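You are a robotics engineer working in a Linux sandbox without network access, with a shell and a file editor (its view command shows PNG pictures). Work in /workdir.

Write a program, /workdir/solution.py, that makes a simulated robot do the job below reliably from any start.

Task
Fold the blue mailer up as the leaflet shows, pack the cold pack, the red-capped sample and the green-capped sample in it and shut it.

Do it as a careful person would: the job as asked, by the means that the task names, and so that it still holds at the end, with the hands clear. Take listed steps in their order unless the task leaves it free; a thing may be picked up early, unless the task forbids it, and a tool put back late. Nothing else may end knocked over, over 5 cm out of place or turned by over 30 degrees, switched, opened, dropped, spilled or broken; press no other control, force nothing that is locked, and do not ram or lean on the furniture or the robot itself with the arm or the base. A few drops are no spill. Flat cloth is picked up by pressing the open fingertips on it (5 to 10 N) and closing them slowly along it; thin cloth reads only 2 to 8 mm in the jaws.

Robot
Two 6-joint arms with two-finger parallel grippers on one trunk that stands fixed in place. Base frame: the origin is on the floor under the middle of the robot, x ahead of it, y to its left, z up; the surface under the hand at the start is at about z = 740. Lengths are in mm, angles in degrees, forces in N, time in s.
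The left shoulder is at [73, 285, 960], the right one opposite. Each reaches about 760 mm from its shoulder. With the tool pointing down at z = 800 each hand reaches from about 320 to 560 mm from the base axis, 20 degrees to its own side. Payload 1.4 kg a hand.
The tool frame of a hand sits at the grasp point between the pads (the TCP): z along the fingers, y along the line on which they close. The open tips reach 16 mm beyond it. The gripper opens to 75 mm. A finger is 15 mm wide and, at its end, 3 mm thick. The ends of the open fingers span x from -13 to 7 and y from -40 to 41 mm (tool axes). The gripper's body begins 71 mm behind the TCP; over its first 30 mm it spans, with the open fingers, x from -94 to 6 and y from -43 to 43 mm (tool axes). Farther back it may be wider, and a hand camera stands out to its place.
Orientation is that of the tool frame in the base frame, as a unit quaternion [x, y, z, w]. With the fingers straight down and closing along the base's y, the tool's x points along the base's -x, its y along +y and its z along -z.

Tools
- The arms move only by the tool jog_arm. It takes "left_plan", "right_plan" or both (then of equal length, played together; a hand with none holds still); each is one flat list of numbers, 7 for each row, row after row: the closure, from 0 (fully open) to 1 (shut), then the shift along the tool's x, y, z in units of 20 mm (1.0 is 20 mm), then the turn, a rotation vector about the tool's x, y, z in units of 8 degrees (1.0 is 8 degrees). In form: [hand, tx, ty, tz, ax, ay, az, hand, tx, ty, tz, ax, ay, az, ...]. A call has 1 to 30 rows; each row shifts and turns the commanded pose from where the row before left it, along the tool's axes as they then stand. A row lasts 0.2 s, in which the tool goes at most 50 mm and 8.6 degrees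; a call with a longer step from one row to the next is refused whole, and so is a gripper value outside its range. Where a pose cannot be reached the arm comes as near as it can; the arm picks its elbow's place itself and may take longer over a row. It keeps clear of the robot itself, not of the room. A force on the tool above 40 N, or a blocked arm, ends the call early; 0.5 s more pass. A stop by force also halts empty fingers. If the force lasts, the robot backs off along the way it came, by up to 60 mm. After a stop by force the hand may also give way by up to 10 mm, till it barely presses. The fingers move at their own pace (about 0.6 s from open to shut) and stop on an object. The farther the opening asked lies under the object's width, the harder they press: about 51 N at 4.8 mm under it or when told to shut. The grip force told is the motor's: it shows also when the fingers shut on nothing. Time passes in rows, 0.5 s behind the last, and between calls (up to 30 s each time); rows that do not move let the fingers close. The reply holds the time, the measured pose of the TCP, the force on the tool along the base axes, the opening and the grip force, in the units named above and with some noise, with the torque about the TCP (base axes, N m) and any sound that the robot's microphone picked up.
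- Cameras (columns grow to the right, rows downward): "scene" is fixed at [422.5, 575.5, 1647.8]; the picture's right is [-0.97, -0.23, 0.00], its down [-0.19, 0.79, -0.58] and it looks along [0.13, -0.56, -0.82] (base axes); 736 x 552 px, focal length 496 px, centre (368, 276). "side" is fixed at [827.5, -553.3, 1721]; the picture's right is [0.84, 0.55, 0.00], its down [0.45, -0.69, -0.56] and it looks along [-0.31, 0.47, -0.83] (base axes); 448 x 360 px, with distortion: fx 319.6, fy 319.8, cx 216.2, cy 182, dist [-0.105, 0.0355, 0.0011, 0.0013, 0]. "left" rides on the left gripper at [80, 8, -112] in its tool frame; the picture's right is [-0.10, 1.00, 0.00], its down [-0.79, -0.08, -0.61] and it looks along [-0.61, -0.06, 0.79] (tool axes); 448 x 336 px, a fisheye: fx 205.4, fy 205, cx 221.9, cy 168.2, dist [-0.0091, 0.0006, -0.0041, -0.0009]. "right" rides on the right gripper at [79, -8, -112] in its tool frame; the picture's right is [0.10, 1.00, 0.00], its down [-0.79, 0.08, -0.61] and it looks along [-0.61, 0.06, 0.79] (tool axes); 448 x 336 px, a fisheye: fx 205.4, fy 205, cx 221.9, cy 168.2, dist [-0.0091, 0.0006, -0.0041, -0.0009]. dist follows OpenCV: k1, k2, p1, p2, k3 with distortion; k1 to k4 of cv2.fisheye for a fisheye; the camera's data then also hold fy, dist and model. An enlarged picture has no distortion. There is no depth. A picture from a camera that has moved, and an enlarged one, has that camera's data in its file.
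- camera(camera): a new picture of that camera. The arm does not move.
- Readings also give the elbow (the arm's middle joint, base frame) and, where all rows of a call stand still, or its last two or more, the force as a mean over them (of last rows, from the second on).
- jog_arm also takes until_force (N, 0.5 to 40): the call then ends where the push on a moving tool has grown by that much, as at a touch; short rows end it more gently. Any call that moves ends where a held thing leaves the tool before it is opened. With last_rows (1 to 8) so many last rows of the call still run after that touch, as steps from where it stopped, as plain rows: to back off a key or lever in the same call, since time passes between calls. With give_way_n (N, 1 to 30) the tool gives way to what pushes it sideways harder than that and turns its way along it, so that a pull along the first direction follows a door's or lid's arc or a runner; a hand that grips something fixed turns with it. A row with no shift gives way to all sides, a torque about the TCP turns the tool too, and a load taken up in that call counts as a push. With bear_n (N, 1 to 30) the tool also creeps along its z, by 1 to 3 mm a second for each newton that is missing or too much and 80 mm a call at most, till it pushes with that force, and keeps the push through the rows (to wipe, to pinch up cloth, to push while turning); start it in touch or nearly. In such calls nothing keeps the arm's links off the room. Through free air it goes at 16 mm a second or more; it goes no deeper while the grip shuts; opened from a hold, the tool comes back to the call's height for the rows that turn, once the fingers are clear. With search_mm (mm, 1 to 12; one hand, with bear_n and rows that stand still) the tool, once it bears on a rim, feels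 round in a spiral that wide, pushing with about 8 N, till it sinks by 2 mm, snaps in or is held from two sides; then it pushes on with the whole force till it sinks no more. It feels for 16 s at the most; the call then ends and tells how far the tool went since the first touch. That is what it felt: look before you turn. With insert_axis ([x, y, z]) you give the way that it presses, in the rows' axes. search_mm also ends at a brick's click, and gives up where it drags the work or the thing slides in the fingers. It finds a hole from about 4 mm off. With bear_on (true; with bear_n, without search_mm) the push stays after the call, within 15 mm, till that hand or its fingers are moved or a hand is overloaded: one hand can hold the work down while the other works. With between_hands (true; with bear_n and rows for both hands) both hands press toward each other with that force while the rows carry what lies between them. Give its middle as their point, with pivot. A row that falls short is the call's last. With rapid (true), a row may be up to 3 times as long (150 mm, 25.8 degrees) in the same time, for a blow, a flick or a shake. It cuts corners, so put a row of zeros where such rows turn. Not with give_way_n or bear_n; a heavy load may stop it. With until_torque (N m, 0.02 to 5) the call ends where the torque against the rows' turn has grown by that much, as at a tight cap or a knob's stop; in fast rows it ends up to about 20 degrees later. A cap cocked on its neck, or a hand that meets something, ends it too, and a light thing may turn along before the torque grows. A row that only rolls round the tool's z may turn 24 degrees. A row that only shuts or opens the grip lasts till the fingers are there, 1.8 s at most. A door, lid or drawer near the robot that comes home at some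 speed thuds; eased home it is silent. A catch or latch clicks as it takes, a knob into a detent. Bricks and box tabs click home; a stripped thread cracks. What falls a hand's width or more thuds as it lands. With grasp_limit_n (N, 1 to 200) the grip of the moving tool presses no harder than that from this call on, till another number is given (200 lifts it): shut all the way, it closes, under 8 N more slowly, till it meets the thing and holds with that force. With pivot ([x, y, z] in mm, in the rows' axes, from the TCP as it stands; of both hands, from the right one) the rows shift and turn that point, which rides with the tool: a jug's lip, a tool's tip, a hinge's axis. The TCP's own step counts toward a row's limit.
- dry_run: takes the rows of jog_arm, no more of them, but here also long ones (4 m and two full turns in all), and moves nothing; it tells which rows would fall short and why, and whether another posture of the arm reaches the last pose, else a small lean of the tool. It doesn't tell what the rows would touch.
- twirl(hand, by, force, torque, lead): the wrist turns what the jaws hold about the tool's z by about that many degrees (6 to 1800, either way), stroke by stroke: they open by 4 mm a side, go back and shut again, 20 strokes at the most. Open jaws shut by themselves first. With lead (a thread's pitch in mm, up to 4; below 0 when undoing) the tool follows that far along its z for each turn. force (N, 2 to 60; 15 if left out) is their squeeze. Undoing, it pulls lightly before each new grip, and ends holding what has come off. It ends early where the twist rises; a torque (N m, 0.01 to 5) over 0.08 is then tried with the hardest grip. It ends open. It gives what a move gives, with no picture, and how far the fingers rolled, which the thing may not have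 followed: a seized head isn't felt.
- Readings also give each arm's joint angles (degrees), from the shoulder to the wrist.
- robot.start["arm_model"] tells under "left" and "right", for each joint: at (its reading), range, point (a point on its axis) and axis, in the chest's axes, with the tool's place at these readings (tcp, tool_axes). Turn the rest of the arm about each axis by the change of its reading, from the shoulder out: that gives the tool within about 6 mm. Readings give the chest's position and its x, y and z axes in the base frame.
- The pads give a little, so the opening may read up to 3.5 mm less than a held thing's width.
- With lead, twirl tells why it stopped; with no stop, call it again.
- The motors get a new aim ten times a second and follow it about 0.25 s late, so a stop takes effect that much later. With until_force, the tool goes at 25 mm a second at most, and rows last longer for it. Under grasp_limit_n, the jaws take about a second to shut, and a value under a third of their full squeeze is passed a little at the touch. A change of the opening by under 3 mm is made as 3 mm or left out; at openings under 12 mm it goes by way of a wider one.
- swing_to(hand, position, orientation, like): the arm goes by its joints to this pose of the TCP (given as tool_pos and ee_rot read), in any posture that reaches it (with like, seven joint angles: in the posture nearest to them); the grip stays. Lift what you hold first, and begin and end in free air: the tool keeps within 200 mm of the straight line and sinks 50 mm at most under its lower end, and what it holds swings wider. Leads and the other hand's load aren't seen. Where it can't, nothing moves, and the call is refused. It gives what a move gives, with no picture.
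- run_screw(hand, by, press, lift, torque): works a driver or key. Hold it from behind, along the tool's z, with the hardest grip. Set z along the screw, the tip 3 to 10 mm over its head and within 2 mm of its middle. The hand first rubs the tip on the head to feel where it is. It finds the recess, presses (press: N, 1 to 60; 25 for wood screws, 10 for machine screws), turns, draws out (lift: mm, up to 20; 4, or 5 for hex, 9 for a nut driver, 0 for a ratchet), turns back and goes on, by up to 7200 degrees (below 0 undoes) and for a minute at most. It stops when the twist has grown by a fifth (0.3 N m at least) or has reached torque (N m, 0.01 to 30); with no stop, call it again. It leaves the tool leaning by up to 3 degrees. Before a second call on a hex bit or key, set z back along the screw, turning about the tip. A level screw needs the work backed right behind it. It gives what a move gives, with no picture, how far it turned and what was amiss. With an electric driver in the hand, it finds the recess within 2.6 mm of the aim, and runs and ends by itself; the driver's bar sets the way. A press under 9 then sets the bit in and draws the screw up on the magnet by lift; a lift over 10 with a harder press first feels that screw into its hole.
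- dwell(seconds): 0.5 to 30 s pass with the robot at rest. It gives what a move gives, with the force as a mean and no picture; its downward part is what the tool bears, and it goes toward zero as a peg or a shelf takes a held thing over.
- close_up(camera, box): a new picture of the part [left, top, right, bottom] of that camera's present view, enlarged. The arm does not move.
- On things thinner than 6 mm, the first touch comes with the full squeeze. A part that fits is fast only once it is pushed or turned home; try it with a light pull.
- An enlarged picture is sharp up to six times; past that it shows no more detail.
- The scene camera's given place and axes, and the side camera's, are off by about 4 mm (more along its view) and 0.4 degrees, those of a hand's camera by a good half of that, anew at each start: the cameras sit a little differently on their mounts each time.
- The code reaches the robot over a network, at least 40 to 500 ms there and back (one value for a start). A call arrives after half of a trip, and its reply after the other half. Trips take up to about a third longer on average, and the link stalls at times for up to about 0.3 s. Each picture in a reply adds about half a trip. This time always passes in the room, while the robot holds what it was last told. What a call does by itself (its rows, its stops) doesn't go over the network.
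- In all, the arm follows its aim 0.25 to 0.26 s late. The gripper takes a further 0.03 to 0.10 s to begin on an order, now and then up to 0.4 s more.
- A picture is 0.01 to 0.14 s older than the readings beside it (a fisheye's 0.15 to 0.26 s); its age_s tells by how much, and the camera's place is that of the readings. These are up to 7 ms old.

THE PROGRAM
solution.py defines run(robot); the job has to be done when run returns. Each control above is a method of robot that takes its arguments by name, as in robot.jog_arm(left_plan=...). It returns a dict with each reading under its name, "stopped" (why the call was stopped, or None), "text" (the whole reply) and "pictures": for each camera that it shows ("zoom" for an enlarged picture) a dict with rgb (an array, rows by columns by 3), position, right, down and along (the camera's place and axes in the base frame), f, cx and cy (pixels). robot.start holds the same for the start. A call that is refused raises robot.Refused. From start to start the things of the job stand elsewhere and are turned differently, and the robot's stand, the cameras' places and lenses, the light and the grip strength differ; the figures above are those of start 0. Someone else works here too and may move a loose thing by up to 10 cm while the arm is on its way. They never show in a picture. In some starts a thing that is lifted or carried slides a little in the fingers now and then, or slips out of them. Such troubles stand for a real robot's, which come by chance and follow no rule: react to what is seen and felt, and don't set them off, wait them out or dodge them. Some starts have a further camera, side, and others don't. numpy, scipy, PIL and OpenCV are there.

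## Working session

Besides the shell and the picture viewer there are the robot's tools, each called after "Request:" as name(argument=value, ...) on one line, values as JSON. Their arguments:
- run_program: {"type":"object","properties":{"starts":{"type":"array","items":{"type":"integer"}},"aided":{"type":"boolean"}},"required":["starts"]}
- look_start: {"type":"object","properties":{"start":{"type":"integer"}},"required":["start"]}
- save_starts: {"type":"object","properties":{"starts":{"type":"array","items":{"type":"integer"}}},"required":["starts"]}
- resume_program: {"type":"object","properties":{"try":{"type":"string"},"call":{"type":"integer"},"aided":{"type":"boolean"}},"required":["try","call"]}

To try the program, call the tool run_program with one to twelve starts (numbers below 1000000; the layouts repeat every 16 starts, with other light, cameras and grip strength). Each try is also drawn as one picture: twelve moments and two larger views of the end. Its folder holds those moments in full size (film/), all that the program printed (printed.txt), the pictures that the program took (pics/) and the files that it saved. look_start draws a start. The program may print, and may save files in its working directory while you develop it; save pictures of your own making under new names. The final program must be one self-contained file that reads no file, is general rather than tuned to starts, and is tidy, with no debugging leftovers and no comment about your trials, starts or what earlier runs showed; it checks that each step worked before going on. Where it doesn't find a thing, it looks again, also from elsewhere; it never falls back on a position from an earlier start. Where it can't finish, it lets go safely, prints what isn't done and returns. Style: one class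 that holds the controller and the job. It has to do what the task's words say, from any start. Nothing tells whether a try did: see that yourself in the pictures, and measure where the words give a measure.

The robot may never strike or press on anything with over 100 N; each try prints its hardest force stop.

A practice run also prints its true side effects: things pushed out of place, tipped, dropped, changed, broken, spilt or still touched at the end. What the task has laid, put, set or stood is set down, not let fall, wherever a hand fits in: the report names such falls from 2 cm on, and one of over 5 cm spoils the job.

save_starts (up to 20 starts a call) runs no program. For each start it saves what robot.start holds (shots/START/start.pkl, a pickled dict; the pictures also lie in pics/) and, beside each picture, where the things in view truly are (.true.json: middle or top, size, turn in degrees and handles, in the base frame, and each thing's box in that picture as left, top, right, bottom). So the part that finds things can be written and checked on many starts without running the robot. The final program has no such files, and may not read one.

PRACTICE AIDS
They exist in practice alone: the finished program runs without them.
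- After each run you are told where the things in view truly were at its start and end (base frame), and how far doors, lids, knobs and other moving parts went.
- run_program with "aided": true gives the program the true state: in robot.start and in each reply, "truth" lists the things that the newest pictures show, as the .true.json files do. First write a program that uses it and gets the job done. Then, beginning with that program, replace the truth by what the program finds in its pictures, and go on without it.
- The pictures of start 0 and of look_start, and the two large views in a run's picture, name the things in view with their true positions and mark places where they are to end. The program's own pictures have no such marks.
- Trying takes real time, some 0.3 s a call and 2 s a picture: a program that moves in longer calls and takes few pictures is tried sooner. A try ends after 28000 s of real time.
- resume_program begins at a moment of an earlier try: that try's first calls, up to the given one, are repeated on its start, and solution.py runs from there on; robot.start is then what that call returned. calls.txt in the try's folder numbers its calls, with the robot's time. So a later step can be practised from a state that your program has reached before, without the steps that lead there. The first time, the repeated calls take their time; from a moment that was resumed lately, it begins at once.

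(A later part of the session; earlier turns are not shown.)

```bash
cd /workdir && cat src/f_shut.py dev.py; for f in full.sh go.sh lg.sh sh.sh build.sh dry.py; do echo "--- $f"; cat $f; done
```

```text
    # Shutting the lid

    def on_wing(self, hand, lid, fold, gap=0, back=0, share=0):
        """The aim of a hand on a wing's upper edge, bearing a share of the lid's spring."""
        side, folds = SIDE[hand], {"back": 89, "lid": lid, ("wing", SIDE[hand]): fold}
        (Q, shift), across = lie(("wing", side), folds), lie("lid", folds)[0][:, 0]
        R, place = tool(Q @ vec(-cos(34), -side * sin(34), 0), Q[:, 1] * side), shift + Q @ vec(210.5, 136 * side, 0)
        return self.at(place - R[:, 2] * back, R, gap, -UP * share * crease(12, lid) / max(40, 62 - place[0]),
                       across * side * crease(6, fold) * (share > 0))

    def on_tuck(self, hand, lid, tuck, lid_torque=0, tuck_torque=0, gap=0, back=0):
        """The aim of a hand on the tuck flap's side, loading the lid's crease and the flap's with these torques."""
        Q, shift = lie("tuck", {"back": 90, "lid": lid, "tuck": tuck})
        R, force = tool(Q @ vec(-sin(78), -SIDE[hand] * cos(78), 0), Q[:, 1] * SIDE[hand]), UP * (tuck_torque - lid_torque) / (121 * sin(lid))
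        return self.at(shift + Q @ vec(301.5, 48 * SIDE[hand], 0) - R[:, 2] * back, R, gap, force,
                       -LEFT * tuck_torque - np.cross(Q[:, 0] * 46, force))

    def fold_wings(self):
        """Pinch both wings, draw the box between the hands, fold the wings, and tip the lid till the walls catch them."""
        lid = self.folds["lid"] + self.folds["back"] - 89
        for hand in HANDS:
            self.travel(hand, self.eased(hand, self.on_wing(hand, lid, 0, 36, 40)))
        self.move(60, {hand: [self.on_wing(hand, lid, 0, 36)] for hand in HANDS})
        self.move(40, {hand: [self.on_wing(hand, lid, 0)] for hand in HANDS}, grip=30)
        self.wait(.6)
        if not all(.8 < self.opening(hand) < 7 for hand in HANDS):
            raise RuntimeError("a wing is missed")
        self.centre, self.yaw = vec(*SHUT_PLACE, TABLE), 0.0
        self.move(40, {hand: [self.on_wing(hand, 0, 0)] for hand in HANDS})
        self.look()
        self.move(40, {hand: [self.on_wing(hand, 0, fold, share=.5) for fold in np.linspace(0, 98, 15)] for hand in HANDS})
        self.move(40, {hand: [self.on_wing(hand, lid, 98, share=.5) for lid in np.linspace(0, 42, 9)] for hand in HANDS})
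        self.folds.update({"back": 89, "lid": 42, ("wing", 1): 92, ("wing", -1): 92})
        self.look({"lid": (30, 42, 51)})

    def leave_wing(self, hand):
        self.go(hand, 40, self.on_wing(hand, 42, 91))
        self.let_go(hand, 14)
        self.go(hand, 150, self.shifted(hand, (0, 80 * SIDE[hand], 15)))

    def anchor(self, hand):
        """Hold the box down by the top of a side wall, beside the lid."""
        R = side_tool(SIDE[hand], 40, pitch=10)

        def on_wall(y, up, force=0):
            return self.at((44, y * SIDE[hand], 76 + extent(R, UP) + up), R, force=-force * UP)

        def press():
            self.travel(hand, on_wall(115, 18))
            self.go(hand, 40, on_wall(96, 10), on_wall(93, 0), on_wall(93, 0, 16))

        self.until(lambda: norm(self.pose(hand)[0] - on_wall(93, 0).tip) < 9, press, "the box cannot be held down")

    def crease_lid(self):
        """Take the lid over by the tuck flap, crease it with the wings inside, and give the flap a first bend."""
        hand, other = HANDS[::-1]
        on_tuck = partial(self.on_tuck, hand)
        self.go(other, 40, self.on_wing(other, 42, 96, share=1))
        self.leave_wing(hand)
        self.travel(hand, on_tuck(41, 0, gap=40, back=50))
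        self.go(hand, 60, on_tuck(41, 0, gap=40))
        if not self.pinch(hand, on_tuck(41, 0)):
            raise RuntimeError("the tuck flap is missed")
        self.go(hand, 40, on_tuck(42, 0, 220))
        self.leave_wing(other)
        self.inspect(other, {"lid": (30, 42, 51)})
        self.go(hand, 35, *between(on_tuck, (42, 0, 220), (70, 0, 380)))
        self.folds["lid"] = 70
        self.look({"lid": (52, 70, 79)})
        self.anchor(other)
        self.braced(hand, 35, *between(on_tuck, (70, 0, 380, 0), (55, 20, 0, 280), (34, 47, -150, 330)))
        self.wait(5)
        self.braced(hand, 35, *between(on_tuck, (34, 47, -150, 330), (46, 24, 100, 0)))
        self.let_go(hand, 40)
        self.inspect(hand, {"lid": (24, 44, 72), "tuck": (0, 20, 45)})

    def crease_tuck(self):
        """Fold the tuck flap over by its edge, with the sloping backs of the shut fingers."""
        hand = HANDS[1]

        def on_edge(lid, tuck, tuck_torque=0, lid_torque=0, clear=0):
            Q, shift = lie("tuck", {"back": 90, "lid": lid, "tuck": tuck})
            R, normal = about(Y, -np.interp(lid + tuck, (70, 155), (12, 36))) @ DOWN, tuck_torque / 65
            along = np.clip((normal * (65 + 121 * cos(tuck)) - lid_torque) / (121 * sin(tuck) + 1), -normal, 3 * normal)
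            place = shift + Q @ vec(320.5, -64 * SIDE[hand], -1.5) + R @ vec(16.3 + .74 * clear, 0, 11.8 - .67 * clear)
            return self.at(place, R, 0, Q[:, 2] * normal - Q[:, 0] * along)

        def push():
            lid, tuck = self.folds["lid"], self.folds["tuck"]
            self.travel(hand, on_edge(lid, tuck, clear=22))
            self.go(hand, 40, on_edge(lid, tuck, clear=2))
            self.braced(hand, 35, *between(on_edge, (lid, tuck, 0, 0), (lid + 1, tuck + 3, 120, 150), (lid + 2, tuck + 18, 190, 150),
                                           (48, max(60, tuck + 22), 210, 150), (48, 85, 210, 100), (46, 111, 220, 0)))
            self.wait(3)
            self.braced(hand, 35, *(on_edge(46, tuck, 220 * max(0, tuck - 70) / 38, clear=(108 - tuck) * .15)
                                    for tuck in np.linspace(108, 50, 8)))
            self.inspect(hand, {"lid": (24, 46, 72), "tuck": (9, 63, 84)})

        self.until(lambda: self.folds["tuck"] > 48, push, "the tuck flap does not stay folded")

    def shut_lid(self):
        """With one finger on the tuck flap and one on the lid, steer the flap in behind the front wall; press the lid home."""
        hand, other = HANDS[::-1]

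        def spanning(pitch):
            across = vec(cos(pitch), 0, sin(pitch))
            return across, np.cross(across, LEFT), turn(across * -32 * SIDE[hand]) @ tool(np.cross(LEFT, across), LEFT * SIDE[hand])

        def astride(lid, tuck, pitch, tuck_torque=0, lid_torque=0, spare=75, up=0):
            folds = {"back": 89, "lid": lid, "tuck": tuck}
            (L, origin), (Q, shift), (across, above, R) = lie("lid", folds), lie("tuck", folds), spanning(pitch)
            place = shift + Q @ vec(293.5, -50 * SIDE[hand], -1.5)
            gap = min(75, spare - (1.5 + (place - origin) @ L[:, 2]) / (across @ L[:, 2]))
            return self.at(place + across * gap / 2 + above * (up + 3), R, gap, Q[:, 2] * tuck_torque / 38 + L[:, 2] * lid_torque / 97)

        def on_lid(lid, force, pitch, gap):
            (L, origin), (across, above, R) = lie("lid", {"back": 89, "lid": lid}), spanning(pitch)
            return self.at(origin + L @ vec(231.5, -50 * SIDE[hand], -1.5) - across * gap / 2 + 3 * above, R, gap, L[:, 2] * force)

        lid, tuck = self.folds["lid"], self.folds["tuck"]
        self.travel(hand, astride(lid, tuck, 20, up=40))
        self.go(hand, 60, astride(lid, tuck, 20, up=8))
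        keys = ((lid, tuck, 20, 0, 0, 75), (lid, tuck + 3, 20, 60, 0, 75), (lid + 1, 85, 22, 130, 0, 75), (lid + 1, 100, 25, 165, 0, 60),
                (lid + 1, 113, 30, 200, 0, 20), (lid + 1, 113, 30, 200, 0, 0), (lid + 6, 113, 35, 200, 250, 0),
                (60, 113, 42, 200, 300, 0), (68, 112, 48, 190, 330, 0))
        for pair in zip(keys, keys[1:]):
            self.braced(hand, 35, *between(astride, *pair))
        gap = self.goal[hand].gap
        self.braced(hand, 35, *between(on_lid, (68, 3.5, 48, gap), (69, 3.5, 35, gap + 14), (70, 3.5, 20, 72), (78, 4, 20, 72)))
        self.folds.update(lid=78, tuck=100)
        self.go(other, 40, self.shifted(other), self.shifted(other, (0, 25 * SIDE[other], 20)))
        self.park(other)
        self.go(hand, 35, *between(on_lid, (78, 4, 20, 72), (90, 7, 20, 72), (90, 12, 20, 72)))
        self.wait(8)
        self.lift_off(hand, 40)
        self.inspect(hand, {"lid": (36, 90, 96), "tuck": (60, 90, 114)})
        if self.folds["lid"] < 85:
            raise RuntimeError("the lid does not stay shut")

    # The job

    def steps(self):
        return (("find the mailer and the things", self.survey), ("slide the blank into reach", self.slide),
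                ("raise the front wall", self.raise_front), ("fold the ears", self.fold_ears),
                ("raise the side walls", self.raise_sides), ("raise the back wall", self.raise_back),
                ("roll the inner walls", self.roll_sides), ("pack the three things", self.pack),
                ("fold the wings", self.fold_wings), ("crease the lid", self.crease_lid),
                ("fold the tuck flap", self.crease_tuck), ("shut the lid", self.shut_lid))

    def withdraw(self):
        """Let go of whatever the hands hold and take them away, as far as that can be done."""
        for act in (lambda hand: self.let_go(hand, min(75, self.opening(hand) + 12), 30), self.park):
            for hand in HANDS:
                with suppress(RuntimeError, self.robot.Refused):
                    act(hand)

    def run(self):
        steps = self.steps()
        for k, (_, step) in enumerate(steps):
            try:
                step()
            except (RuntimeError, self.robot.Refused) as trouble:
                self.withdraw()
                print(f"Stopped because {trouble}. Not done:", ", ".join(name for name, _ in steps[k:]))
                return
        print("The mailer is folded, packed and shut.")


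def run(robot):
    Mailer(robot).run()
import pickle,sys,traceback,time,os
from mailer import *
from PIL import Image
np.set_printoptions(precision=1,suppress=True,linewidth=200)
TN={'front':'front wall','back':'back wall','lid':'lid','tuck':'tuck flap'}; SH={'front':'F','back':'B','lid':'lid','tuck':'tuck'}
for _s,_n in((1,'left'),(-1,'right')):
    for a,b,c in(('front ear','front ear','fe'),('back ear','back ear','be'),('wing','lid wing','w'),('outer','outer wall','o'),('top','wall top','t'),('inner','inner wall','i')): TN[a,_s]=_n+' '+b; SH[a,_s]=_n[0]+c
def f(v,n=0): return '['+' '.join(f'{x:.{n}f}' for x in v)+']'
def where(k=2):
    w=[x.name for x in traceback.extract_stack() if x.filename.endswith('mailer.py') and x.name not in('until','go','braced','move','run','<lambda>','inspect')]
    return '/'.join(w[-k:])
class Spy:
    def __init__(s,robot,dev): s._r,s._d=robot,dev; s.Refused=robot.Refused; s.start=robot.start
    def __getattr__(s,name):
        def call(**k):
            r=getattr(s._r,name)(**k); s._d.calls+=1; s._d.heard(r); return r
        return call
class Dev(Mailer):
    trust=False
    def __init__(s,robot,load=None):
        s.log=open('log.txt','w'); s.calls=0; s.true={}; s.seen={}; s.tf=dict.fromkeys(TN,0.); s.shown=dict(s.tf); s.gauge=(0,0j); s.t=0; s.n=0; s.cams=dict(robot.start.get('pictures',{}))
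        if load:
            s.__dict__.update(pickle.load(open(load,'rb'))); s.robot=Spy(robot,s)
        else: s.heard(robot.start); super().__init__(Spy(robot,s))
    def save(s,name):
        pickle.dump({k:v for k,v in s.__dict__.items() if k not in('robot','log','n','trust')},open(name+'.pkl','wb')); s.p('saved',name,s.calls)
    def p(s,*a): print(f'{s.t:.0f}',*a,file=s.log,flush=True)
    def heard(s,r):
        s.t=r.get('time_s',s.t)
        if r.get('truth'):
            s.seen={x['name']:x for x in r['truth']}; s.true.update(s.seen)
            s.tf.update({k:s.seen['blue mailer '+n]['now'] for k,n in TN.items() if 'blue mailer '+n in s.seen})
        for l in r.get('text','').split('\n'):
            if r is not getattr(s,'_start',None) and re.search('stopped|heard|reach|refus',l): s.p('>>',l[:220])
    def true_box(s):
        t=s.seen; m=s.true['blue mailer']; P=[(0,0)]; Q=[m['centre'][:2]]
        for k,p in (('front wall',(-61.5,0)),('back wall',(61.5,0)),('left outer wall',(0,98.3)),('right outer wall',(0,-98.3))):
            if 'blue mailer '+k in t: P.append(p); Q.append(t['blue mailer '+k]['pivot'][:2])
        P,Q=np.array(P)@(1,1j),np.array(Q)@(1,1j); w=((Q-Q.mean())*(P-P.mean()).conj()).sum()+3000*np.exp(1j*np.radians(m['yaw']+90)); w/=abs(w); c=Q.mean()-w*P.mean()
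        return s.mine((c.real,c.imag),np.degrees(np.angle(w)))
    def mine(s,c,yaw):
        z=complex(*c[:2])*np.exp(1j*np.radians(s.gauge[0]))+s.gauge[1]; return vec(z.real,z.imag,TABLE),yaw+s.gauge[0]
    def changes(s):
        o=''
        for k,v in s.tf.items():
            if abs(v-s.shown[k])>1.5: o+=f' {SH[k]}={v:.0f}'; s.shown[k]=v
        m=s.true.get('blue mailer')
        if m:
            b=(*m['centre'],m['yaw']+90,m['tilt'])
            if abs(np.subtract(b,s.shown.get('b',0))).max()>1.5: o+=' box'+f(b); s.shown['b']=b
        for k in SIZES:
            m=s.true.get(k)
            if m:
                b=(*m['centre'],m['yaw'],m['tilt'])
                if abs(np.subtract(b,s.shown.get(k,0))).max()>2.5: o+=' '+k[:3]+f(b); s.shown[k]=b
        return o
    def move(s,speed,paths,grip=None,stops=2):
        super().move(speed,paths,grip,stops); o=where()
        for h in paths:
            p=s.pose(h)[0]; o+=f" {h[0]}{f((p-s.centre)@s.axes)} e{f((p-s.goal[h].tip)@s.axes)} g{s.opening(h):.0f}"
            if norm(s.goal[h].wrench[:3])>.3: o+=' F'+f(s.goal[h].wrench[:3]@s.axes)
            if norm(s.goal[h].wrench[:3])>17: o+=' N'+f(s.now[h+'_force'])
        s.p(o+s.changes())
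    def wait(s,t):
        super().wait(t); s.p('wait',t,f([s.opening(h) for h in HANDS],1)+s.changes())
    def learn_errors(s,views):
        r=super().learn_errors(views); s.p('cal',[len(v) for v in views.values()],f'{r:.2f}',s.centre,f'{s.yaw:.1f}'); return r
    def calibrate(s):
        super().calibrate()
        if s.seen:
            s.gauge=(0,0j); c,y=s.true_box(); s.gauge=(s.yaw-y,complex(*s.centre[:2])-complex(*c[:2])*np.exp(1j*np.radians(s.yaw-y))); s.p('gauge',s.centre-c,f'{s.yaw-y:.1f}')
        for h in HANDS: s.p(h,f(s.errors[h],1),f(s.friction[h],2),f(s.droop[h],2))
    def small(s,v): return dict(lens=v['lens'],eye=v['eye'],frame=v['frame'],slack=v['slack'],free=(v['free']>.5))
    def track(s,views,ranges):
        if not s.shares: s.rec['views']=[s.small(v) for v in views]
        s.shares.append(super().track(views,ranges)); return s.shares[-1]
    def look(s,ranges=None):
        ranges=ranges or {}; s.shares=[]; rec=s.rec=dict(ranges=ranges,prior=(s.centre,s.yaw,dict(s.folds)),where=where(3),t=s.t); err=None
        try: super().look(ranges)
        except RuntimeError as e: err=e
        rec['got']=(s.centre,s.yaw,dict(s.folds)); o=f"LOOK {where(3)} {f(s.shares,2)} "; s.rec=None
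        if s.seen:
            c,y=s.true_box(); fresh=[k for k,n in TN.items() if 'blue mailer '+n in s.seen]; rec['truth']=(c,y,dict(s.tf),fresh,s.true['blue mailer'])
            o+=f"d{f((s.centre-c)[:2],1)} {s.yaw-y:.1f} "+' '.join(f"{SH[k]} {s.folds[k]:.0f}/{s.tf[k]:.0f}{'' if k in fresh else '?'}" for k in TN if k in ranges or (k in fresh and abs(s.folds[k]-s.tf[k])>5))
            if s.trust: s.centre,s.yaw=c,y; s.folds.update({k:s.tf[k] for k in fresh})
        else: o+=f"{f(s.centre[:2])} {s.yaw:.1f} "+' '.join(f"{SH[k]} {s.folds[k]:.0f}" for k in ranges)
        s.p(o); s.n+=1; pickle.dump(rec,open(f'look{s.calls:03d}.pkl','wb'))
        if err: raise err
    def match(s,view,name,middle,reach,boxed=False):
        sc,c,yaw=r=super().match(view,name,middle,reach,boxed); o=f'MATCH {where(2)} {name[:3]} {sc:.2f} {f(c[:2])} {yaw}'
        if name in s.seen:
            tc,ty=s.mine(s.seen[name]['centre'],s.seen[name]['yaw']); k=180 if name==PACK else 360; o+=f" d{f((c-tc)[:2])} {(yaw-ty+k/2)%k-k/2:.0f}"
        s.p(o); pickle.dump(dict(view=s.small(view),args=(name,middle,reach),got=r,truth=s.seen.get(name) and (tc,ty)),open(f'match{s.calls:03d}.pkl','wb')); return r
    def cu(s,n,P=(0,0,30),w=200,c='scene'):
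        if c not in s.cams: return
        cam=s.cams[c]; P=s.centre+s.axes@vec(*P); seen=np.array([cam[k] for k in('right','down','along')])@(P-cam['position']); u,v=project(cam,seen); w=w*cam['f']/seen[2]; H,W=cam['rgb'].shape[:2]
        r=s.robot.close_up(camera=c,box=[max(0,int(u-w)),max(0,int(v-w*.75)),min(W,int(u+w)),min(H,int(v+w*.75))])
        s.n+=1; Image.fromarray(r['pictures']['zoom']['rgb']).save(f'v{s.n:02d}_{n}.png')
    def play(s,first=0,last=99):
        for k,(name,step) in enumerate(s.steps()):
            if not first<=k<=last: continue
            try: s.p('====',k,name); step(); s.save(f's{k+1}')
            except Exception as e:
                s.p('FAIL',k,repr(e),[(x.name,x.lineno) for x in traceback.extract_tb(e.__traceback__)][1:]); print('FAIL',k,e); s.cu('fail'); return False
        return True
--- full.sh
#!/bin/bash
cat > /workdir/solution.py <<X
import sys; sys.path.insert(0,'/workdir')
from dev import *
def run(robot):
    s=Dev(robot); s.trust=${1:-False}
    if s.play(0,${2:-99}): print('done')
    else: s.withdraw()
    s.cu('end')
X
--- go.sh
#!/bin/bash
# go.sh RUN STEP [last] [trust] -> writes solution.py resuming from saved state
r=$(ls -d /workdir/runs/$1*/); cat > /workdir/solution.py <<X
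import sys; sys.path.insert(0,'/workdir')
from dev import *
def run(robot):
    s=Dev(robot,'${r}s$2.pkl'); s.trust=${4:-True}
    s.play($2,${3:-99})
X
grep "saved s$2 " $r/log.txt; tail -1 $r/calls.txt
--- lg.sh
#!/bin/bash
# lg.sh [pattern] [run-prefix]
for r in $(ls -d /workdir/runs/${2:-[0-9]}*_start*/ | tail -${K:-1}); do echo $r; grep -E "${1:-LOOK|MATCH|FAIL|>>|====|cal |gauge|saved}" $r/log.txt | cut -c1-${W:-200} | tail -${N:-120}; done
--- sh.sh
#!/bin/bash
# sh.sh [K] : compact log of the last run(s)
for r in $(ls -d /workdir/runs/${R:-[0-9]}*/ | tail -${1:-1}); do echo $r; sed 's/; the commanded pose.*//; s/roll\/latch //; s/stopped in row/stop/; s/the held thing left the tool/left/' $r/log.txt | awk -v a=${A:-0} -v b=${B:-99999} '$1>=a&&$1<=b' | cut -c1-${W:-170}; done
--- build.sh
#!/bin/bash
cd /workdir; (cat src/a_geometry.py; echo; cat src/b_arms.py; echo; cat src/c_eyes.py src/d_fold.py src/e_pack.py src/f_shut.py) > mailer.py; python3 -m pyflakes mailer.py 2>/dev/null; python3 -c "import mailer"
--- dry.py
"offline reach / clearance check of the whole chain"
import sys,traceback
from u1 import *
import mailer
class Dry(Mailer):
    def __init__(s,n,place=None):
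        m,s.t=load(n); s.__dict__.update(m.__dict__); b=s.t['blue mailer']; s.centre,s.yaw=vec(*b['centre'][:2],TABLE),b['yaw']+90
        s.things={k:(vec(*s.t[k]['centre'][:2],TABLE),s.t[k]['yaw']) for k in SIZES}; s.stat={}; s.calls=0; s.rowsn=0; s.pics=0; s.place=place; s.hold_w={}
    def note(s,key,v):
        f=[x.name for x in traceback.extract_stack() if x.filename.endswith('mailer.py') and x.name not in('until','go','braced','move','run','<lambda>')]
        k=(key,'/'.join(f[-3:])); s.stat[k]=min(s.stat.get(k,999),v)
    def pose(s,h): return s.goal[h][:2]
    def angles(s,h): return s.solve(h,[s.goal[h]])[0][0]
    def opening(s,h): return max(s.goal[h].gap,s.hold_w.get(h,2.2))
    def wait(s,t): s.calls+=1
    def look(s,r=None): s.pics+=2
    def survey(s):
        for h in sorted(HANDS,key=lambda h:-abs(s.goal[h].tip[1])): s.park(h)
    def view(s,h): s.pics+=1
    def match(s,v,name,*a): return (1,*s.things[name])
    def pick(s,name): s.hold_w[CARRIER[name]]=SIZES[name][1]; super().pick(name)
    def put(s,name,*a): super().put(name,*a); s.hold_w={}
    def slide(s):
        if s.place is None: super().slide()
        else:
            d=vec(*s.place[:2],TABLE)-s.centre; s.centre=s.centre+d; s.yaw=s.place[2]; s.near,s.far=HANDS[::1 if s.centre[1]>0 else -1]
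            for h in HANDS: s.goal[h]=s.goal[h]._replace(tip=s.goal[h].tip+(0,d[1],0)); s.wanted[h]=s.angles(h); s.command[h]=forward(h,s.wanted[h])[:2]
        s.at_work=(s.centre[:2].round(),s.yaw)
    def move(s,speed,paths,grip=None,stops=2):
        steps=s.spaced(speed,paths); s.sounds='click click'
        for h,a in steps.items(): s.note('room',s.room(h,*a))
        plans={h:s.rows(h,a) for h,a in steps.items()}; n=len(next(iter(plans.values()))); s.calls+=-(-n//30); s.rowsn+=n
        for i in sorted({*range(0,n,3),n-1}):
            B=[s.balls(h,[steps[h][i] if h in steps else s.goal[h]]) for h in HANDS]
            s.note('hands',(norm(B[0][0][0][:,None]-B[1][0][0][None],axis=2)-B[0][1][:,None]-B[1][1]).min())
            for h,b in zip(HANDS,B):
                if (steps[h][i] if h in steps else s.goal[h]).wrench[2]<-10 and s.folds['outer',1]<80 and s.folds['outer',-1]<80:
                    T,sh=folded(s.folds); card=s.centre+(apply(T[FACE_PANEL],FACE_POINT)+sh[FACE_PANEL])@s.axes.T; card=card[card[:,2]>TABLE+14]
                    if len(card): s.note('holder',(cKDTree(card).query(b[0][0])[0]-1.5-b[1]).min())
            cmd={h:plans[h][i][1][2] if h in plans else s.command[h] for h in HANDS}
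            B=[s.balls(h,[Aim(p+R@TIP,R,(steps[h][i] if h in steps else s.goal[h]).gap)]) for h,(p,R) in cmd.items()]
            s.note('cmd',(norm(B[0][0][0][:,None]-B[1][0][0][None],axis=2)-B[0][1][:,None]-B[1][1]).min())
            for h in plans:
                p,R=cmd[h]; c=p+(CORNERS+TIP)@R.T; s.note('beam',np.maximum(c[:,0]-BEAM_FRONT,c[:,2]-BEAM_TOP).min())
        for h,r in plans.items(): s.wanted[h],s.slip[h],s.command[h],s.goal[h]=r[-1][1]
    def go(s,h,speed,*a,grip=None):
        if speed==125: s.note('route',s.clearance(h,a).min())
        super().go(h,speed,*a,grip=grip)
LIM=dict(room=9,hands=25,cmd=25,beam=8,route=99,holder=5)
def one(n,place=None):
    d=Dry(n,place); t0=time.time(); bad=[]
    for name,step in d.steps():
        try: step()
        except RuntimeError as e: bad.append(f'FAIL {name}: {e} {[x.name for x in traceback.extract_tb(e.__traceback__)][1:-1]}'); break
    print(n,getattr(d,'at_work',''),f'calls {d.calls} rows {d.rowsn} pics {d.pics} {time.time()-t0:.0f}s',*bad,'; '.join(f'{k} {w} {v:.0f}' for (k,w),v in d.stat.items() if v<LIM[k]),flush=True)
if __name__=='__main__':
    for a in sys.argv[1:]:
        a=eval(a); one(*a) if isinstance(a,tuple) else one(a)
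```

```bash
cd /workdir && K=3 N=75 W=150 ./lg.sh "LOOK|FAIL|>>|====|gauge" 089 | cut -c1-150
```

```text
/workdir/runs/089_start0/
0 ==== 0 find the mailer and the things
114 gauge [-12.8 -10.    0. ] -1.0
127 ==== 1 slide the blank into reach
127 LOOK slide [0.95] d[0.9 -0.7] 0.2 
148 LOOK slide/draw [0.90] d[1.1 0.2] 0.1 
148 ==== 2 raise the front wall
152 LOOK start_front/hold/approach [0.86] d[-0.1 0.9] 0.2 
190 LOOK raise_front/start_front [0.85] d[0.5 0.9] 0.2 F 22/22 rfe 47/47
210 LOOK raise_front/flatten_ear [0.82] d[0.2 0.9] 0.1 F 17/17 rfe 11/11
216 LOOK push/hold/approach [0.78] d[-1.0 0.6] 0.1 
242 LOOK raise_front/push/push_front [0.84] d[0.2 1.7] 0.2 F 85/85 lfe -9/-8 rfe -6/-5?
242 ==== 3 fold the ears
247 LOOK push/hold/approach [0.77] d[0.3 1.0] 0.0 
274 LOOK fold_ears/fold_front_ear/push [0.85] d[0.7 1.8] -0.2 F 75/74 rfe 85/88
284 LOOK push/hold/approach [0.83] d[-0.8 -1.0] -0.4 
310 LOOK fold_ears/fold_front_ear/push [0.86] d[-0.0 -0.6] -0.1 F 70/69 lfe 86/89
318 LOOK flip/hold/approach [0.85] d[0.2 -0.5] 0.2 
352 LOOK fold_ears/fold_back_ear/flip [0.84] d[0.8 -0.0] -0.0 lbe 92/91
363 LOOK flip/hold/approach [0.87] d[-0.9 0.1] 0.3 
398 LOOK fold_ears/fold_back_ear/flip [0.88] d[-0.6 2.0] 0.5 rbe 94/92
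398 ==== 4 raise the side walls
409 LOOK lift/hold/approach [0.86] d[0.2 -0.8] -0.0 
448 LOOK raise_sides/raise_side/lift [0.85] d[-0.1 -1.1] -0.4 lo 41/42 li 14/10
453 LOOK nudge/hold/approach [0.84] d[-0.0 -0.3] -0.2 
468 LOOK raise_sides/nudge/push_front [0.83] d[0.9 -2.4] -0.5 F 87/85 rbe 93/86
479 LOOK lift/hold/approach [0.80] d[-0.2 1.0] -0.1 
518 LOOK raise_sides/raise_side/lift [0.77] d[0.7 1.7] -0.1 ro 42/43 ri 11/8
518 ==== 5 raise the back wall
537 LOOK raise_back/turn_to [0.80] d[-0.5 -1.8] -0.0 B 50/49 lid -1/-0
549 LOOK raise_back [0.85] d[-1.2 0.8] 0.0 B 49/49?
567 LOOK raise_back/turn_to [0.82] d[0.4 -2.0] 0.3 B 87/88 lid 1/-0
567 ==== 6 roll the inner walls
584 >> stopped in row 2 (left hand): the held thing left the tool; the commanded pose is now the measured one
588 >> stopped in row 3 (left hand): the held thing left the tool; the commanded pose is now the measured one
607 >> stopped in row 2 (left hand): the arm was blocked; the commanded pose is now the measured one
624 >> stopped in row 2 (left hand): the arm was blocked; the commanded pose is now the measured one
629 >> heard: click, click
639 LOOK roll_sides [0.82] d[-1.7 1.1] -0.1 B 88/88 lt 90/82 li 90/98
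656 >> stopped in row 1 (right hand): the held thing left the tool; the commanded pose is now the measured one
660 >> stopped in row 4 (right hand): the held thing left the tool; the commanded pose is now the measured one
680 >> stopped in row 2 (right hand): the arm was blocked; the commanded pose is now the measured one
683 >> stopped in row 1 (right hand): the held thing left the tool; the commanded pose is now the measured one
709 >> heard: click, click
726 LOOK roll_sides [0.92] d[-0.7 -0.1] -0.1 F 88/89? B 89/89? lt 89/80 li 90/99 rt 89/83 ri 90/96
726 ==== 7 pack the three things
726 LOOK pack/stow [0.92] d[-0.9 0.0] -0.1 lt 89/80 li 90/99 rt 88/83 ri 90/96
768 LOOK pack/stow [0.90] d[-0.7 0.2] -0.1 lt 88/80 li 91/99 ri 91/96
804 LOOK pack/stow [0.90] d[0.4 -0.0] -0.2 ri 91/96
822 >> stopped in row 8 (right hand): the held thing left the tool; the commanded pose is now the measured one
829 LOOK pack/stow [0.90] d[0.3 -0.4] -0.3 ri 91/96
863 LOOK pack/stow [0.90] d[0.0 0.3] -0.3 
889 FAIL 7 RuntimeError('the green-capped sample is not found') [('pack', 1232), ('until', 780), ('stow', 1225), ('pick', 1168), ('find', 1147)]
/workdir/runs/089_start10/
0 ==== 0 find the mailer and the things
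140 gauge [-4.3 -7.6  0. ] -1.2
156 ==== 1 slide the blank into reach
156 LOOK slide [0.92] d[-0.7 -0.0] 0.0 
182 LOOK slide/draw [0.89] d[0.3 0.0] 0.1 
182 ==== 2 raise the front wall
187 LOOK start_front/hold/approach [0.87] d[-0.4 -1.0] 0.0 
234 LOOK raise_front/start_front [0.86] d[0.5 -0.7] 0.1 F 22/23 lfe 47/46
256 LOOK raise_front/flatten_ear [0.83] d[-0.4 -0.5] -0.0 F 16/17 lfe 11/11
264 LOOK push/hold/approach [0.79] d[-0.5 -0.5] -0.0 
295 LOOK raise_front/push/push_front [0.86] d[-0.3 -1.5] -0.0 F 86/86 lfe -4/-5? rfe -9/-10
295 ==== 3 fold the ears
302 LOOK push/hold/approach [0.79] d[1.7 -0.9] 0.3 
333 LOOK fold_ears/fold_front_ear/push [0.84] d[-0.3 -1.0] -0.0 F 74/73 lfe 81/86
346 LOOK push/hold/approach [0.85] d[-0.7 1.1] 0.0 
376 LOOK fold_ears/fold_front_ear/push [0.87] d[-0.6 1.0] -0.1 F 71/69 rfe 92/92
385 LOOK flip/hold/approach [0.86] d[-0.6 1.0] -0.2 
430 LOOK fold_ears/fold_back_ear/flip [0.85] d[-0.1 0.6] -0.0 rbe 93/92
444 LOOK flip/hold/approach [0.83] d[1.1 -0.6] 0.1 
488 LOOK fold_ears/fold_back_ear/flip [0.85] d[1.1 -1.1] 0.2 lbe 93/92
488 ==== 4 raise the side walls
502 LOOK lift/hold/approach [0.92] d[-0.2 0.6] 0.1 
547 LOOK raise_sides/raise_side/lift [0.88] d[-0.0 1.9] -0.1 ro 42/42 ri 11/6
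554 LOOK nudge/hold/approach [0.86] d[-0.4 0.2] 0.1 
572 LOOK raise_sides/nudge/push_front [0.80] d[1.9 2.7] 0.1 F 88/86 lbe 92/82 rt 0/5
586 LOOK lift/hold/approach [0.67 0.64 0.66 0.74] d[5.7 -1.6] 0.4 lbe 91/82 rt 0/5 ri 12/6
633 LOOK raise_sides/raise_side/lift [0.71 0.66 0.69 0.69] d[1.4 -2.8] 0.1 lbe 91/82 lo 36/43 li 23/8 rt 0/5
633 ==== 5 raise the back wall
661 LOOK raise_back/turn_to [0.75] d[1.1 1.9] -0.6 B 50/50 lid -0/0 lo 37/42 li 22/8 rt 0/5 ri 12/6
676 LOOK raise_back [0.79] d[-0.2 -1.1] 0.3 B 50/50? lo 37/42 li 21/8 rt 0/5 ri 11/6
698 LOOK raise_back/turn_to [0.80] d[-0.6 1.2] -0.6 B 88/88 lid 1/0 li 19/8 rt 0/5 ri 11/6
698 ==== 6 roll the inner walls
718 >> stopped in row 2 (right hand): the held thing left the tool; the commanded pose is now the measured one
722 >> stopped in row 1 (right hand): the held thing left the tool; the commanded pose is now the measured one
754 >> stopped in row 2 (right hand): the arm was blocked; the commanded pose is now the measured one
759 >> stopped in row 1 (right hand): the held thing left the tool; the commanded pose is now the measured one
791 >> stopped in row 2 (right hand): the arm was blocked; the commanded pose is now the measured one
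804 >> heard: click, click
817 LOOK roll_sides [0.79] d[-1.5 -1.3] 0.0 B 87/88 li 15/8 rt 90/80 ri 90/100
836 >> stopped in row 2 (left hand): the held thing left the tool; the commanded pose is now the measured one
840 >> stopped in row 1 (left hand): the held thing left the tool; the commanded pose is now the measured one
864 >> heard: click, click
883 LOOK roll_sides [0.91] d[-0.2 -0.0] -0.1 F 88/89? B 89/89? lfe 84/90 lt 89/79 li 90/100 rt 89/78 ri 90/101
883 ==== 7 pack the three things
883 LOOK pack/stow [0.91] d[-0.4 0.1] -0.1 lfe 84/90 lt 88/79 li 90/100 rt 88/78 ri 90/101
934 LOOK pack/stow [0.91] d[-0.6 0.3] 0.1 lfe 83/90 lt 87/79 li 91/100 rt 88/78 ri 91/101
958 LOOK pack/stow [0.88] d[-0.3 -1.3] 0.3 lfe 83/90 lt 87/79 li 91/100 rt 87/78 ri 91/101
1007 LOOK pack/stow [0.84] d[0.8 0.1] -0.0 lt 87/79 rt 87/78 ri 91/101
1069 LOOK pack [0.90] d[-0.6 -0.3] -0.1 lid -0/0? lfe 83/90 lt 86/79 li 91/100 rt 86/78 ri 91/101
1069 ==== 8 fold the wings
1090 LOOK fold_wings [0.74] d[1.4 -0.5] 0.2 lt 85/79 li 91/100 rt 85/78 ri 91/101
1102 LOOK fold_wings [0.66 0.73] d[-0.9 0.3] 0.1 lid 41/-1? lfe 81/90 lw 92/97 lt 85/79 li 91/100 rw 92/97 rt 85/78 ri 91/101
1102 ==== 9 crease the lid
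1118 >> right hand out of reach, approached as far as the arm can: row 4 (row 4: the arm would meet the other arm; short by 7.0 mm and 0.0 degrees)
1124 >> right hand out of reach, approached as far as the arm can: row 2 (row 2: the arm would meet the other arm; short by 9.0 mm and 1.0 degrees)
1134 LOOK crease_lid [0.85] d[1.8 -2.4] 0.2 lid 41/40 lt 85/79 rt 85/78 ri 91/101
1140 LOOK crease_lid [0.75] d[-0.6 -3.0] -0.3 lid 67/66 lfe 80/90 rt 85/78 ri 91/101
1170 LOOK crease_lid [0.82] d[0.9 1.7] -0.1 lid 46/45 tuck 1/1 lfe 80/90 lt 85/80 li 91/100
1170 ==== 10 fold the tuck flap
1175 >> stopped in row 7 (right hand): the arm was blocked; the commanded pose is now the measured one
1206 LOOK crease_tuck/push [0.39 0.86] d[0.3 0.9] 0.8 lid 53/53 tuck 9/2? lfe 78/90 lt 85/79 li 91/100 rt 85/78
1206 FAIL 10 RuntimeError('the right hand finds no free way to [392.  81. 916.]') [('crease_tuck', 1334), ('until', 780), ('push', 1325), ('travel', 5
/workdir/runs/089_start2/
0 ==== 0 find the mailer and the things
108 >> right hand out of reach, approached as far as the arm can: row 8 (row 8: the arm would meet the robot's body; short by 9.0 mm and 1.0 degrees)
118 gauge [-8.5  1.7  0. ] 0.3
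132 ==== 1 slide the blank into reach
132 LOOK slide [0.92] d[-0.5 -0.2] 0.0 
154 LOOK slide/draw [0.89] d[0.7 0.0] -0.1 
154 ==== 2 raise the front wall
158 LOOK start_front/hold/approach [0.87] d[-0.7 0.6] -0.0 
175 >> stopped in row 6 (right hand): the force on the tool passed its limit at 40 N (the readings are from after the stop); the commanded pose is now
203 LOOK raise_front/start_front [0.83] d[-0.5 0.5] -0.1 F 22/23 rfe 46/47
223 LOOK raise_front/flatten_ear [0.82] d[-0.1 0.7] -0.2 F 17/18 rfe 11/11
229 LOOK push/hold/approach [0.80] d[-0.1 0.7] -0.2 
257 LOOK raise_front/push/push_front [0.86] d[0.2 2.2] -0.1 F 86/85 lfe -11/-10 rfe -5/-5?
257 ==== 3 fold the ears
262 LOOK push/hold/approach [0.76] d[0.1 1.5] -0.0 
289 LOOK fold_ears/fold_front_ear/push [0.84] d[0.7 2.2] -0.1 F 72/71 rfe 83/87
300 LOOK push/hold/approach [0.85] d[-0.3 -1.0] -0.2 
328 LOOK fold_ears/fold_front_ear/push [0.87] d[0.1 -0.5] -0.2 F 71/69 lfe 88/91
335 LOOK flip/hold/approach [0.85] d[0.4 -0.8] -0.1 
371 LOOK fold_ears/fold_back_ear/flip [0.87] d[0.9 -0.5] -0.1 lbe 92/91
383 LOOK flip/hold/approach [0.86] d[1.3 0.5] -0.1 
421 LOOK fold_ears/fold_back_ear/flip [0.89] d[0.9 1.8] -0.1 rbe 93/91
421 ==== 4 raise the side walls
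433 LOOK lift/hold/approach [0.90] d[-0.1 -0.8] 0.0 
473 LOOK raise_sides/raise_side/lift [0.83] d[0.3 -1.7] 0.2 lo 42/42 lt 0/5 li 16/11
478 LOOK nudge/hold/approach [0.84] d[-0.6 -0.3] 0.2 lt 0/5 li 16/11
494 LOOK raise_sides/nudge/push_front [0.73] d[1.5 -1.4] -0.3 F 88/86 lt 0/5 li 16/11 rbe 92/82
506 LOOK lift/hold/approach [0.80] d[0.1 1.3] 0.2 lt 0/5 li 17/11 rbe 91/82
546 LOOK raise_sides/raise_side/lift [0.76] d[0.7 0.9] -0.1 lt 0/5 li 17/11 rbe 90/82 ro 41/41 ri 14/7
546 ==== 5 raise the back wall
567 LOOK raise_back/turn_to [0.74] d[0.8 -1.3] 0.2 B 50/50 lid -1/-0 lt 0/5 li 17/11 ri 13/7
579 LOOK raise_back [0.79] d[-0.4 0.0] 0.1 B 49/50? lt 0/5 li 17/11 ri 12/7
597 LOOK raise_back/turn_to [0.75] d[-0.2 -1.6] 0.2 B 88/87 lid -0/-0 lt 0/5 li 17/11
597 ==== 6 roll the inner walls
614 >> stopped in row 2 (left hand): the held thing left the tool; the commanded pose is now the measured one
637 >> heard: click, click
654 LOOK roll_sides [0.71 0.70 0.19 0.19] d[-1.0 0.5] -0.1 B 87/87 lt 90/83 li 90/98
673 >> stopped in row 2 (right hand): the held thing left the tool; the commanded pose is now the measured one
676 >> stopped in row 1 (right hand): the held thing left the tool; the commanded pose is now the measured one
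681 >> heard: click, click
696 LOOK roll_sides [0.88] d[0.4 -0.1] 0.1 F 88/89? B 89/89? lt 89/80 li 90/99 rt 89/81 ri 90/98
696 ==== 7 pack the three things
696 LOOK pack/stow [0.87] d[0.2 -0.0] 0.1 lt 88/80 li 91/99 rt 88/81 ri 90/98
725 LOOK pack/stow [0.82] d[1.3 0.7] -0.0 rt 88/81 ri 90/98
774 LOOK pack/stow [0.86] d[0.2 0.1] -0.1 lt 86/80 li 91/99 rfe 84/90 rt 87/81 ri 91/98
795 LOOK pack/stow [0.85] d[2.2 -0.6] 0.3 lt 86/80 li 91/99 rfe 84/90 rt 87/81 ri 91/98
839 LOOK pack/stow [0.85] d[0.4 0.7] -0.1 rfe 84/90 ri 91/98
880 LOOK pack [0.88] d[0.2 -0.5] -0.1 lid 0/0? lt 85/80 li 91/99 rfe 84/90 ri 91/98
880 ==== 8 fold the wings
898 LOOK fold_wings [0.85] d[3.2 0.8] -0.3 li 91/99 ri 91/98
910 LOOK fold_wings [0.63 0.71 0.02 0.04] d[-0.3 0.3] -0.3 lid 41/-1? lw 92/98 li 91/99 rfe 83/90 rw 92/98 ri 91/98
910 ==== 9 crease the lid
939 LOOK crease_lid [0.80] d[1.2 -0.6] 0.2 lid 42/40 rfe 83/90 ri 91/98
944 LOOK crease_lid [0.64 0.64 0.64 0.64] d[1.3 -2.9] -0.5 lid 71/71 rfe 82/90 ri 91/98
973 LOOK crease_lid [0.89] d[1.2 1.2] -0.1 lid 45/44 tuck 25/25 li 91/99
973 ==== 10 fold the tuck flap
1000 LOOK crease_tuck/push [0.85] d[0.4 0.5] -0.2 lid 46/44 tuck 62/63 li 92/99
1000 ==== 11 shut the lid
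1048 LOOK shut_lid [0.74] d[0.6 -0.1] -0.2 lid 87/92? tuck 89/88? li 92/99 rfe 81/90 ri 92/98
```

```bash
cd /workdir && R=089_start10 A=1069 W=210 ./sh.sh | grep -v "travel" ; R=089_start2 A=880 W=210 ./sh.sh | grep -v travel
```

```text
/workdir/runs/089_start10/
1069 LOOK pack [0.90] d[-0.6 -0.3] -0.1 lid -0/0? lfe 83/90 lt 86/79 li 91/100 rt 86/78 ri 91/101
1069 saved s8 430
1069 ==== 8 fold the wings
1082 fold_wings l[64 138 150] e[0 2 -0] g36 r[65 -134 151] e[1 2 0] g36
1085 fold_wings l[65 137 149] e[1 1 -2] g2 r[65 -135 147] e[1 1 -3] g2
1087 wait 0.6 [2.4 2.4]
1090 fold_wings l[65 138 150] e[1 2 -1] g2 r[62 -134 147] e[-2 2 -3] g2 rw=-2 box[439 12 742 0 0] col[445 68 751 179 0] red[442 -45 752 -177 0] gre[444 9 752 -176 0]
1090 LOOK fold_wings [0.74] d[1.4 -0.5] 0.2 lt 85/79 li 91/100 rt 85/78 ri 91/101
1098 fold_wings l[17 84 150] e[0 2 -2] g2 r[17 -80 148] e[0 1 -3] g2 lw=98 rw=97 box[442 14 742 0 0]
1102 fold_wings l[-23 82 97] e[-0 1 -3] g2 F[0 0 -1] r[-22 -80 98] e[1 1 -3] g2 F[0 0 -1] col[448 69 751 179 0]
1102 LOOK fold_wings [0.66 0.73] d[-0.9 0.3] 0.1 lid 41/-1? lfe 81/90 lw 92/97 lt 85/79 li 91/100 rw 92/97 rt 85/78 ri 91/101
1102 saved s9 442
1102 ==== 9 crease the lid
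1106 crease_lid l[-25 82 97] e[-2 -1 -4] g2 F[0 0 -3] lw=96
1107 crease_lid/leave_wing r[-23 -87 98] e[0 1 -2] g2 rw=90
1110 leave_wing/let_go r[-66 -87 110] e[1 0 -2] g14 F=89 lid=40 rw=88
1112 crease_lid/leave_wing r[-66 -165 126] e[0 1 -1] g14
1118 >> right hand out of reach, approached as far as the arm can: row 4 (row 4: the arm would meet the other arm; short by 7.0 mm and 0.0 degrees)
1118 crease_lid r[-60 -52 211] e[-12 -4 11] g39
1121 crease_lid/pinch r[-59 -51 211] e[-11 -3 11] g2 tuck=2
1122 wait 0.6 [2.4 2.0]
1124 >> right hand out of reach, approached as far as the arm can: row 2 (row 2: the arm would meet the other arm; short by 9.0 mm and 1.0 degrees)
1124 crease_lid r[-59 -50 210] e[-9 -2 11] g2 F[0 0 -3]
1125 crease_lid/leave_wing l[-25 88 97] e[-2 1 -4] g2 lw=90
1128 leave_wing/let_go l[-66 89 110] e[1 2 -2] g14 lw=88
1130 crease_lid/leave_wing l[-66 167 126] e[1 0 -1] g14
1134 LOOK crease_lid [0.85] d[1.8 -2.4] 0.2 lid 41/40 lt 85/79 rt 85/78 ri 91/101
1140 crease_lid r[-103 -48 141] e[-8 0 10] g2 F[0 0 -3] lid=66 tuck=4 box[449 17 741 1 0] col[453 72 751 180 0] red[451 -42 751 -177 0] gre[452 13 751 -175 0]
1140 LOOK crease_lid [0.75] d[-0.6 -3.0] -0.3 lid 67/66 lfe 80/90 rt 85/78 ri 91/101
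1148 anchor/press l[45 96 76] e[1 3 -3] g0 F[0 0 -16]
1152 crease_lid r[-55 -46 221] e[-3 2 39] g5 F[0 0 7] l[45 97 76] e[1 4 -3] g0 F[0 0 -16] lid=36 tuck=7 box[448 16 743 1 1] red[450 -42 754 -177 1]
1158 wait 5 [0.0 4.6]
1161 crease_lid r[-74 -49 198] e[-5 -1 24] g3 F[0 0 -1] l[44 96 76] e[0 3 -3] g0 F[0 0 -16] lid=45 box[448 16 741 0 0] red[449 -42 751 -177 0]
1164 crease_lid/let_go r[-115 -56 208] e[-5 1 18] g40 tuck=1
1170 LOOK crease_lid [0.82] d[0.9 1.7] -0.1 lid 46/45 tuck 1/1 lfe 80/90 lt 85/80 li 91/100
1170 saved s10 469
1170 ==== 10 fold the tuck flap
1175 >> stop 7 (right hand): the arm was blocked
1186 crease_tuck/push r[-86 62 190] e[2 -2 0] g0
1193 crease_tuck/push r[-41 64 90] e[18 0 9] g0 F[3 0 -1] l[4 128 2] e[-39 39 -77] g0 F[-3 -0 -16] lid=53 box[499 -4 741 -16 0] col[518 49 751 164 0] red[485 -64 751 168 0] gre[500 -9 751 169 0]
1197 wait 3 [0.0 0.0]
1201 crease_tuck/push r[-110 62 138] e[0 -2 -2] g0 l[9 130 2] e[-35 41 -77] g0 F[0 0 -16]
1206 LOOK crease_tuck/push [0.39 0.86] d[0.3 0.9] 0.8 lid 53/53 tuck 9/2? lfe 78/90 lt 85/79 li 91/100 rt 85/78
1215 withdraw/let_go l[-47 131 89] e[-2 5 -9] g12
1218 withdraw/let_go r[16 -287 169] e[0 -0 -2] g12
/workdir/runs/089_start2/
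880 LOOK pack [0.88] d[0.2 -0.5] -0.1 lid 0/0? lt 85/80 li 91/99 rfe 84/90 ri 91/98
880 saved s8 409
880 ==== 8 fold the wings
892 fold_wings l[64 136 153] e[1 -0 2] g37 r[61 -135 153] e[-2 1 2] g36
894 fold_wings l[63 135 149] e[0 -1 -1] g2 r[61 -135 148] e[-2 1 -2] g2 li=99
896 wait 0.6 [2.2 2.2]
898 fold_wings l[63 134 150] e[-1 -2 -0] g2 r[65 -137 152] e[1 -1 1] g2 lid=-2 box[444 -5 743 0 1] col[448 50 752 180 1] red[458 -62 753 -179 1] gre[450 -8 753 179 1]
898 LOOK fold_wings [0.85] d[3.2 0.8] -0.3 li 91/99 ri 91/98
906 fold_wings l[15 81 151] e[-2 -1 -1] g2 r[14 -82 151] e[-2 -1 -1] g2 lw=98 rw=98 box[446 -5 742 0 0]
910 fold_wings l[-23 81 100] e[0 -0 -1] g2 F[0 0 -1] r[-24 -83 99] e[-1 -1 -2] g2 F[0 0 -1] box[448 -5 741 0 0] col[453 50 751 179 0] red[461 -62 751 -180 0] gre[453 -8 751 178 0]
910 LOOK fold_wings [0.63 0.71 0.02 0.04] d[-0.3 0.3] -0.3 lid 41/-1? lw 92/98 li 91/99 rfe 83/90 rw 92/98 ri 91/98
910 saved s9 421
910 ==== 9 crease the lid
914 crease_lid l[-24 81 99] e[-1 -2 -2] g2 F[0 0 -3] red[461 -62 751 180 0]
915 crease_lid/leave_wing r[-25 -88 98] e[-1 -1 -2] g2 rw=90
918 leave_wing/let_go r[-67 -88 111] e[-0 -2 -1] g14 F=89 lid=40 rw=88
919 crease_lid/leave_wing r[-67 -169 131] e[-0 -2 4] g14
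925 crease_lid r[-52 -49 199] e[-3 -1 -1] g40
928 crease_lid/pinch r[-49 -48 201] e[-1 -0 1] g2
929 wait 0.6 [2.2 2.2]
930 crease_lid r[-50 -47 200] e[-0 1 2] g2 F[0 0 -3]
931 crease_lid/leave_wing l[-23 86 99] e[0 -1 -1] g2 tuck=2 lw=91
934 leave_wing/let_go l[-67 86 111] e[-1 -1 -1] g14 lw=88
935 crease_lid/leave_wing l[-65 169 127] e[2 2 0] g14
939 LOOK crease_lid [0.80] d[1.2 -0.6] 0.2 lid 42/40 rfe 83/90 ri 91/98
944 crease_lid r[-97 -49 127] e[-1 -1 -5] g2 F[0 0 -3] lid=71 tuck=-3 box[451 -5 741 0 0] red[464 -63 751 -180 0] gre[456 -8 751 178 0]
944 LOOK crease_lid [0.64 0.64 0.64 0.64] d[1.3 -2.9] -0.5 lid 71/71 rfe 82/90 ri 91/98
953 anchor/press l[45 94 74] e[1 1 -5] g0 F[0 0 -16]
956 crease_lid r[-50 -46 190] e[2 2 8] g3 F[0 0 7] l[45 94 74] e[1 1 -5] g0 F[0 0 -16] lid=31 tuck=47 lw=90
962 wait 5 [0.0 3.0] box[451 -6 743 0 1]
964 crease_lid r[-69 -47 177] e[-0 1 2] g2 F[0 0 -1] l[45 94 73] e[1 1 -5] g0 F[0 0 -16] lid=44 tuck=26 box[451 -6 741 0 0]
966 crease_lid/let_go r[-110 -60 189] e[-0 -2 -0] g40
973 LOOK crease_lid [0.89] d[1.2 1.2] -0.1 lid 45/44 tuck 25/25 li 91/99
973 saved s10 448
973 ==== 10 fold the tuck flap
982 crease_tuck/push r[-98 67 175] e[2 3 6] g0
988 crease_tuck/push r[-57 66 84] e[2 2 4] g0 F[3 -0 -1] l[43 89 73] e[-1 0 -6] g0 F[-3 -0 -16] tuck=110
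992 wait 3 [0.0 0.0] B=89
995 crease_tuck/push r[-109 67 143] e[1 3 3] g0 l[44 90 73] e[-1 1 -6] g0 F[0 0 -16] tuck=63
1000 LOOK crease_tuck/push [0.85] d[0.4 0.5] -0.2 lid 46/44 tuck 62/63 li 92/99
1000 saved s11 456
1000 ==== 11 shut the lid
1007 shut_lid r[-31 49 175] e[-2 -1 2] g74
1009 shut_lid r[-30 46 159] e[-4 -4 -4] g74 F[1 0 -1] l[45 90 73] e[-0 1 -5] g0 F[-0 -0 -16] tuck=68
1010 shut_lid r[-22 45 145] e[-2 -5 -6] g75 F[2 -0 -3] l[45 90 73] e[-1 1 -5] g0 F[-2 0 -16] lid=46 tuck=87
1012 shut_lid r[-14 44 141] e[1 -6 -5] g75 F[4 -0 -2] l[45 90 73] e[-1 0 -5] g0 F[-3 -0 -16] tuck=102
1014 shut_lid r[-7 42 139] e[9 -8 -1] g61 F[5 0 -2] l[43 90 72] e[-3 0 -6] g0 F[-4 -0 -16] lid=44 tuck=118
1015 shut_lid r[-11 43 139] e[14 -7 4] g39 F[5 0 -2] l[43 90 72] e[-3 0 -6] g0 F[-4 -0 -16] lid=40 tuck=124
1017 shut_lid r[-24 43 123] e[5 -7 -4] g39 F[3 0 -3] l[43 89 72] e[-3 -1 -6] g0 F[-3 -0 -16] lid=52 tuck=119
1019 shut_lid r[-32 43 114] e[4 -7 -1] g39 F[4 0 -3] l[43 89 73] e[-3 -0 -6] g0 F[-3 0 -16] lid=59 tuck=116
1020 shut_lid r[-36 42 98] e[4 -8 -2] g39 F[4 0 -3] l[43 89 73] e[-3 -0 -6] g0 F[-3 -0 -16] lid=68
1024 shut_lid r[-75 44 80] e[-8 -6 -8] g72 F[-1 -0 -4] l[46 91 73] e[-0 1 -6] g0 F[1 0 -16] lid=82 tuck=96 lw=88
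1028 shut_lid l[45 113 94] e[-1 -1 -4] g0
1033 shut_lid r[-81 38 61] e[-12 -12 -7] g72 F[-0 0 -12] lid=91 tuck=88
1041 wait 8 [0.0 72.5]
1044 shut_lid/lift_off r[-69 51 109] e[-0 1 1] g72
1048 LOOK shut_lid [0.74] d[0.6 -0.1] -0.2 lid 87/92? tuck 89/88? li 92/99 rfe 81/90 ri 92/98
1048 saved s12 475
```

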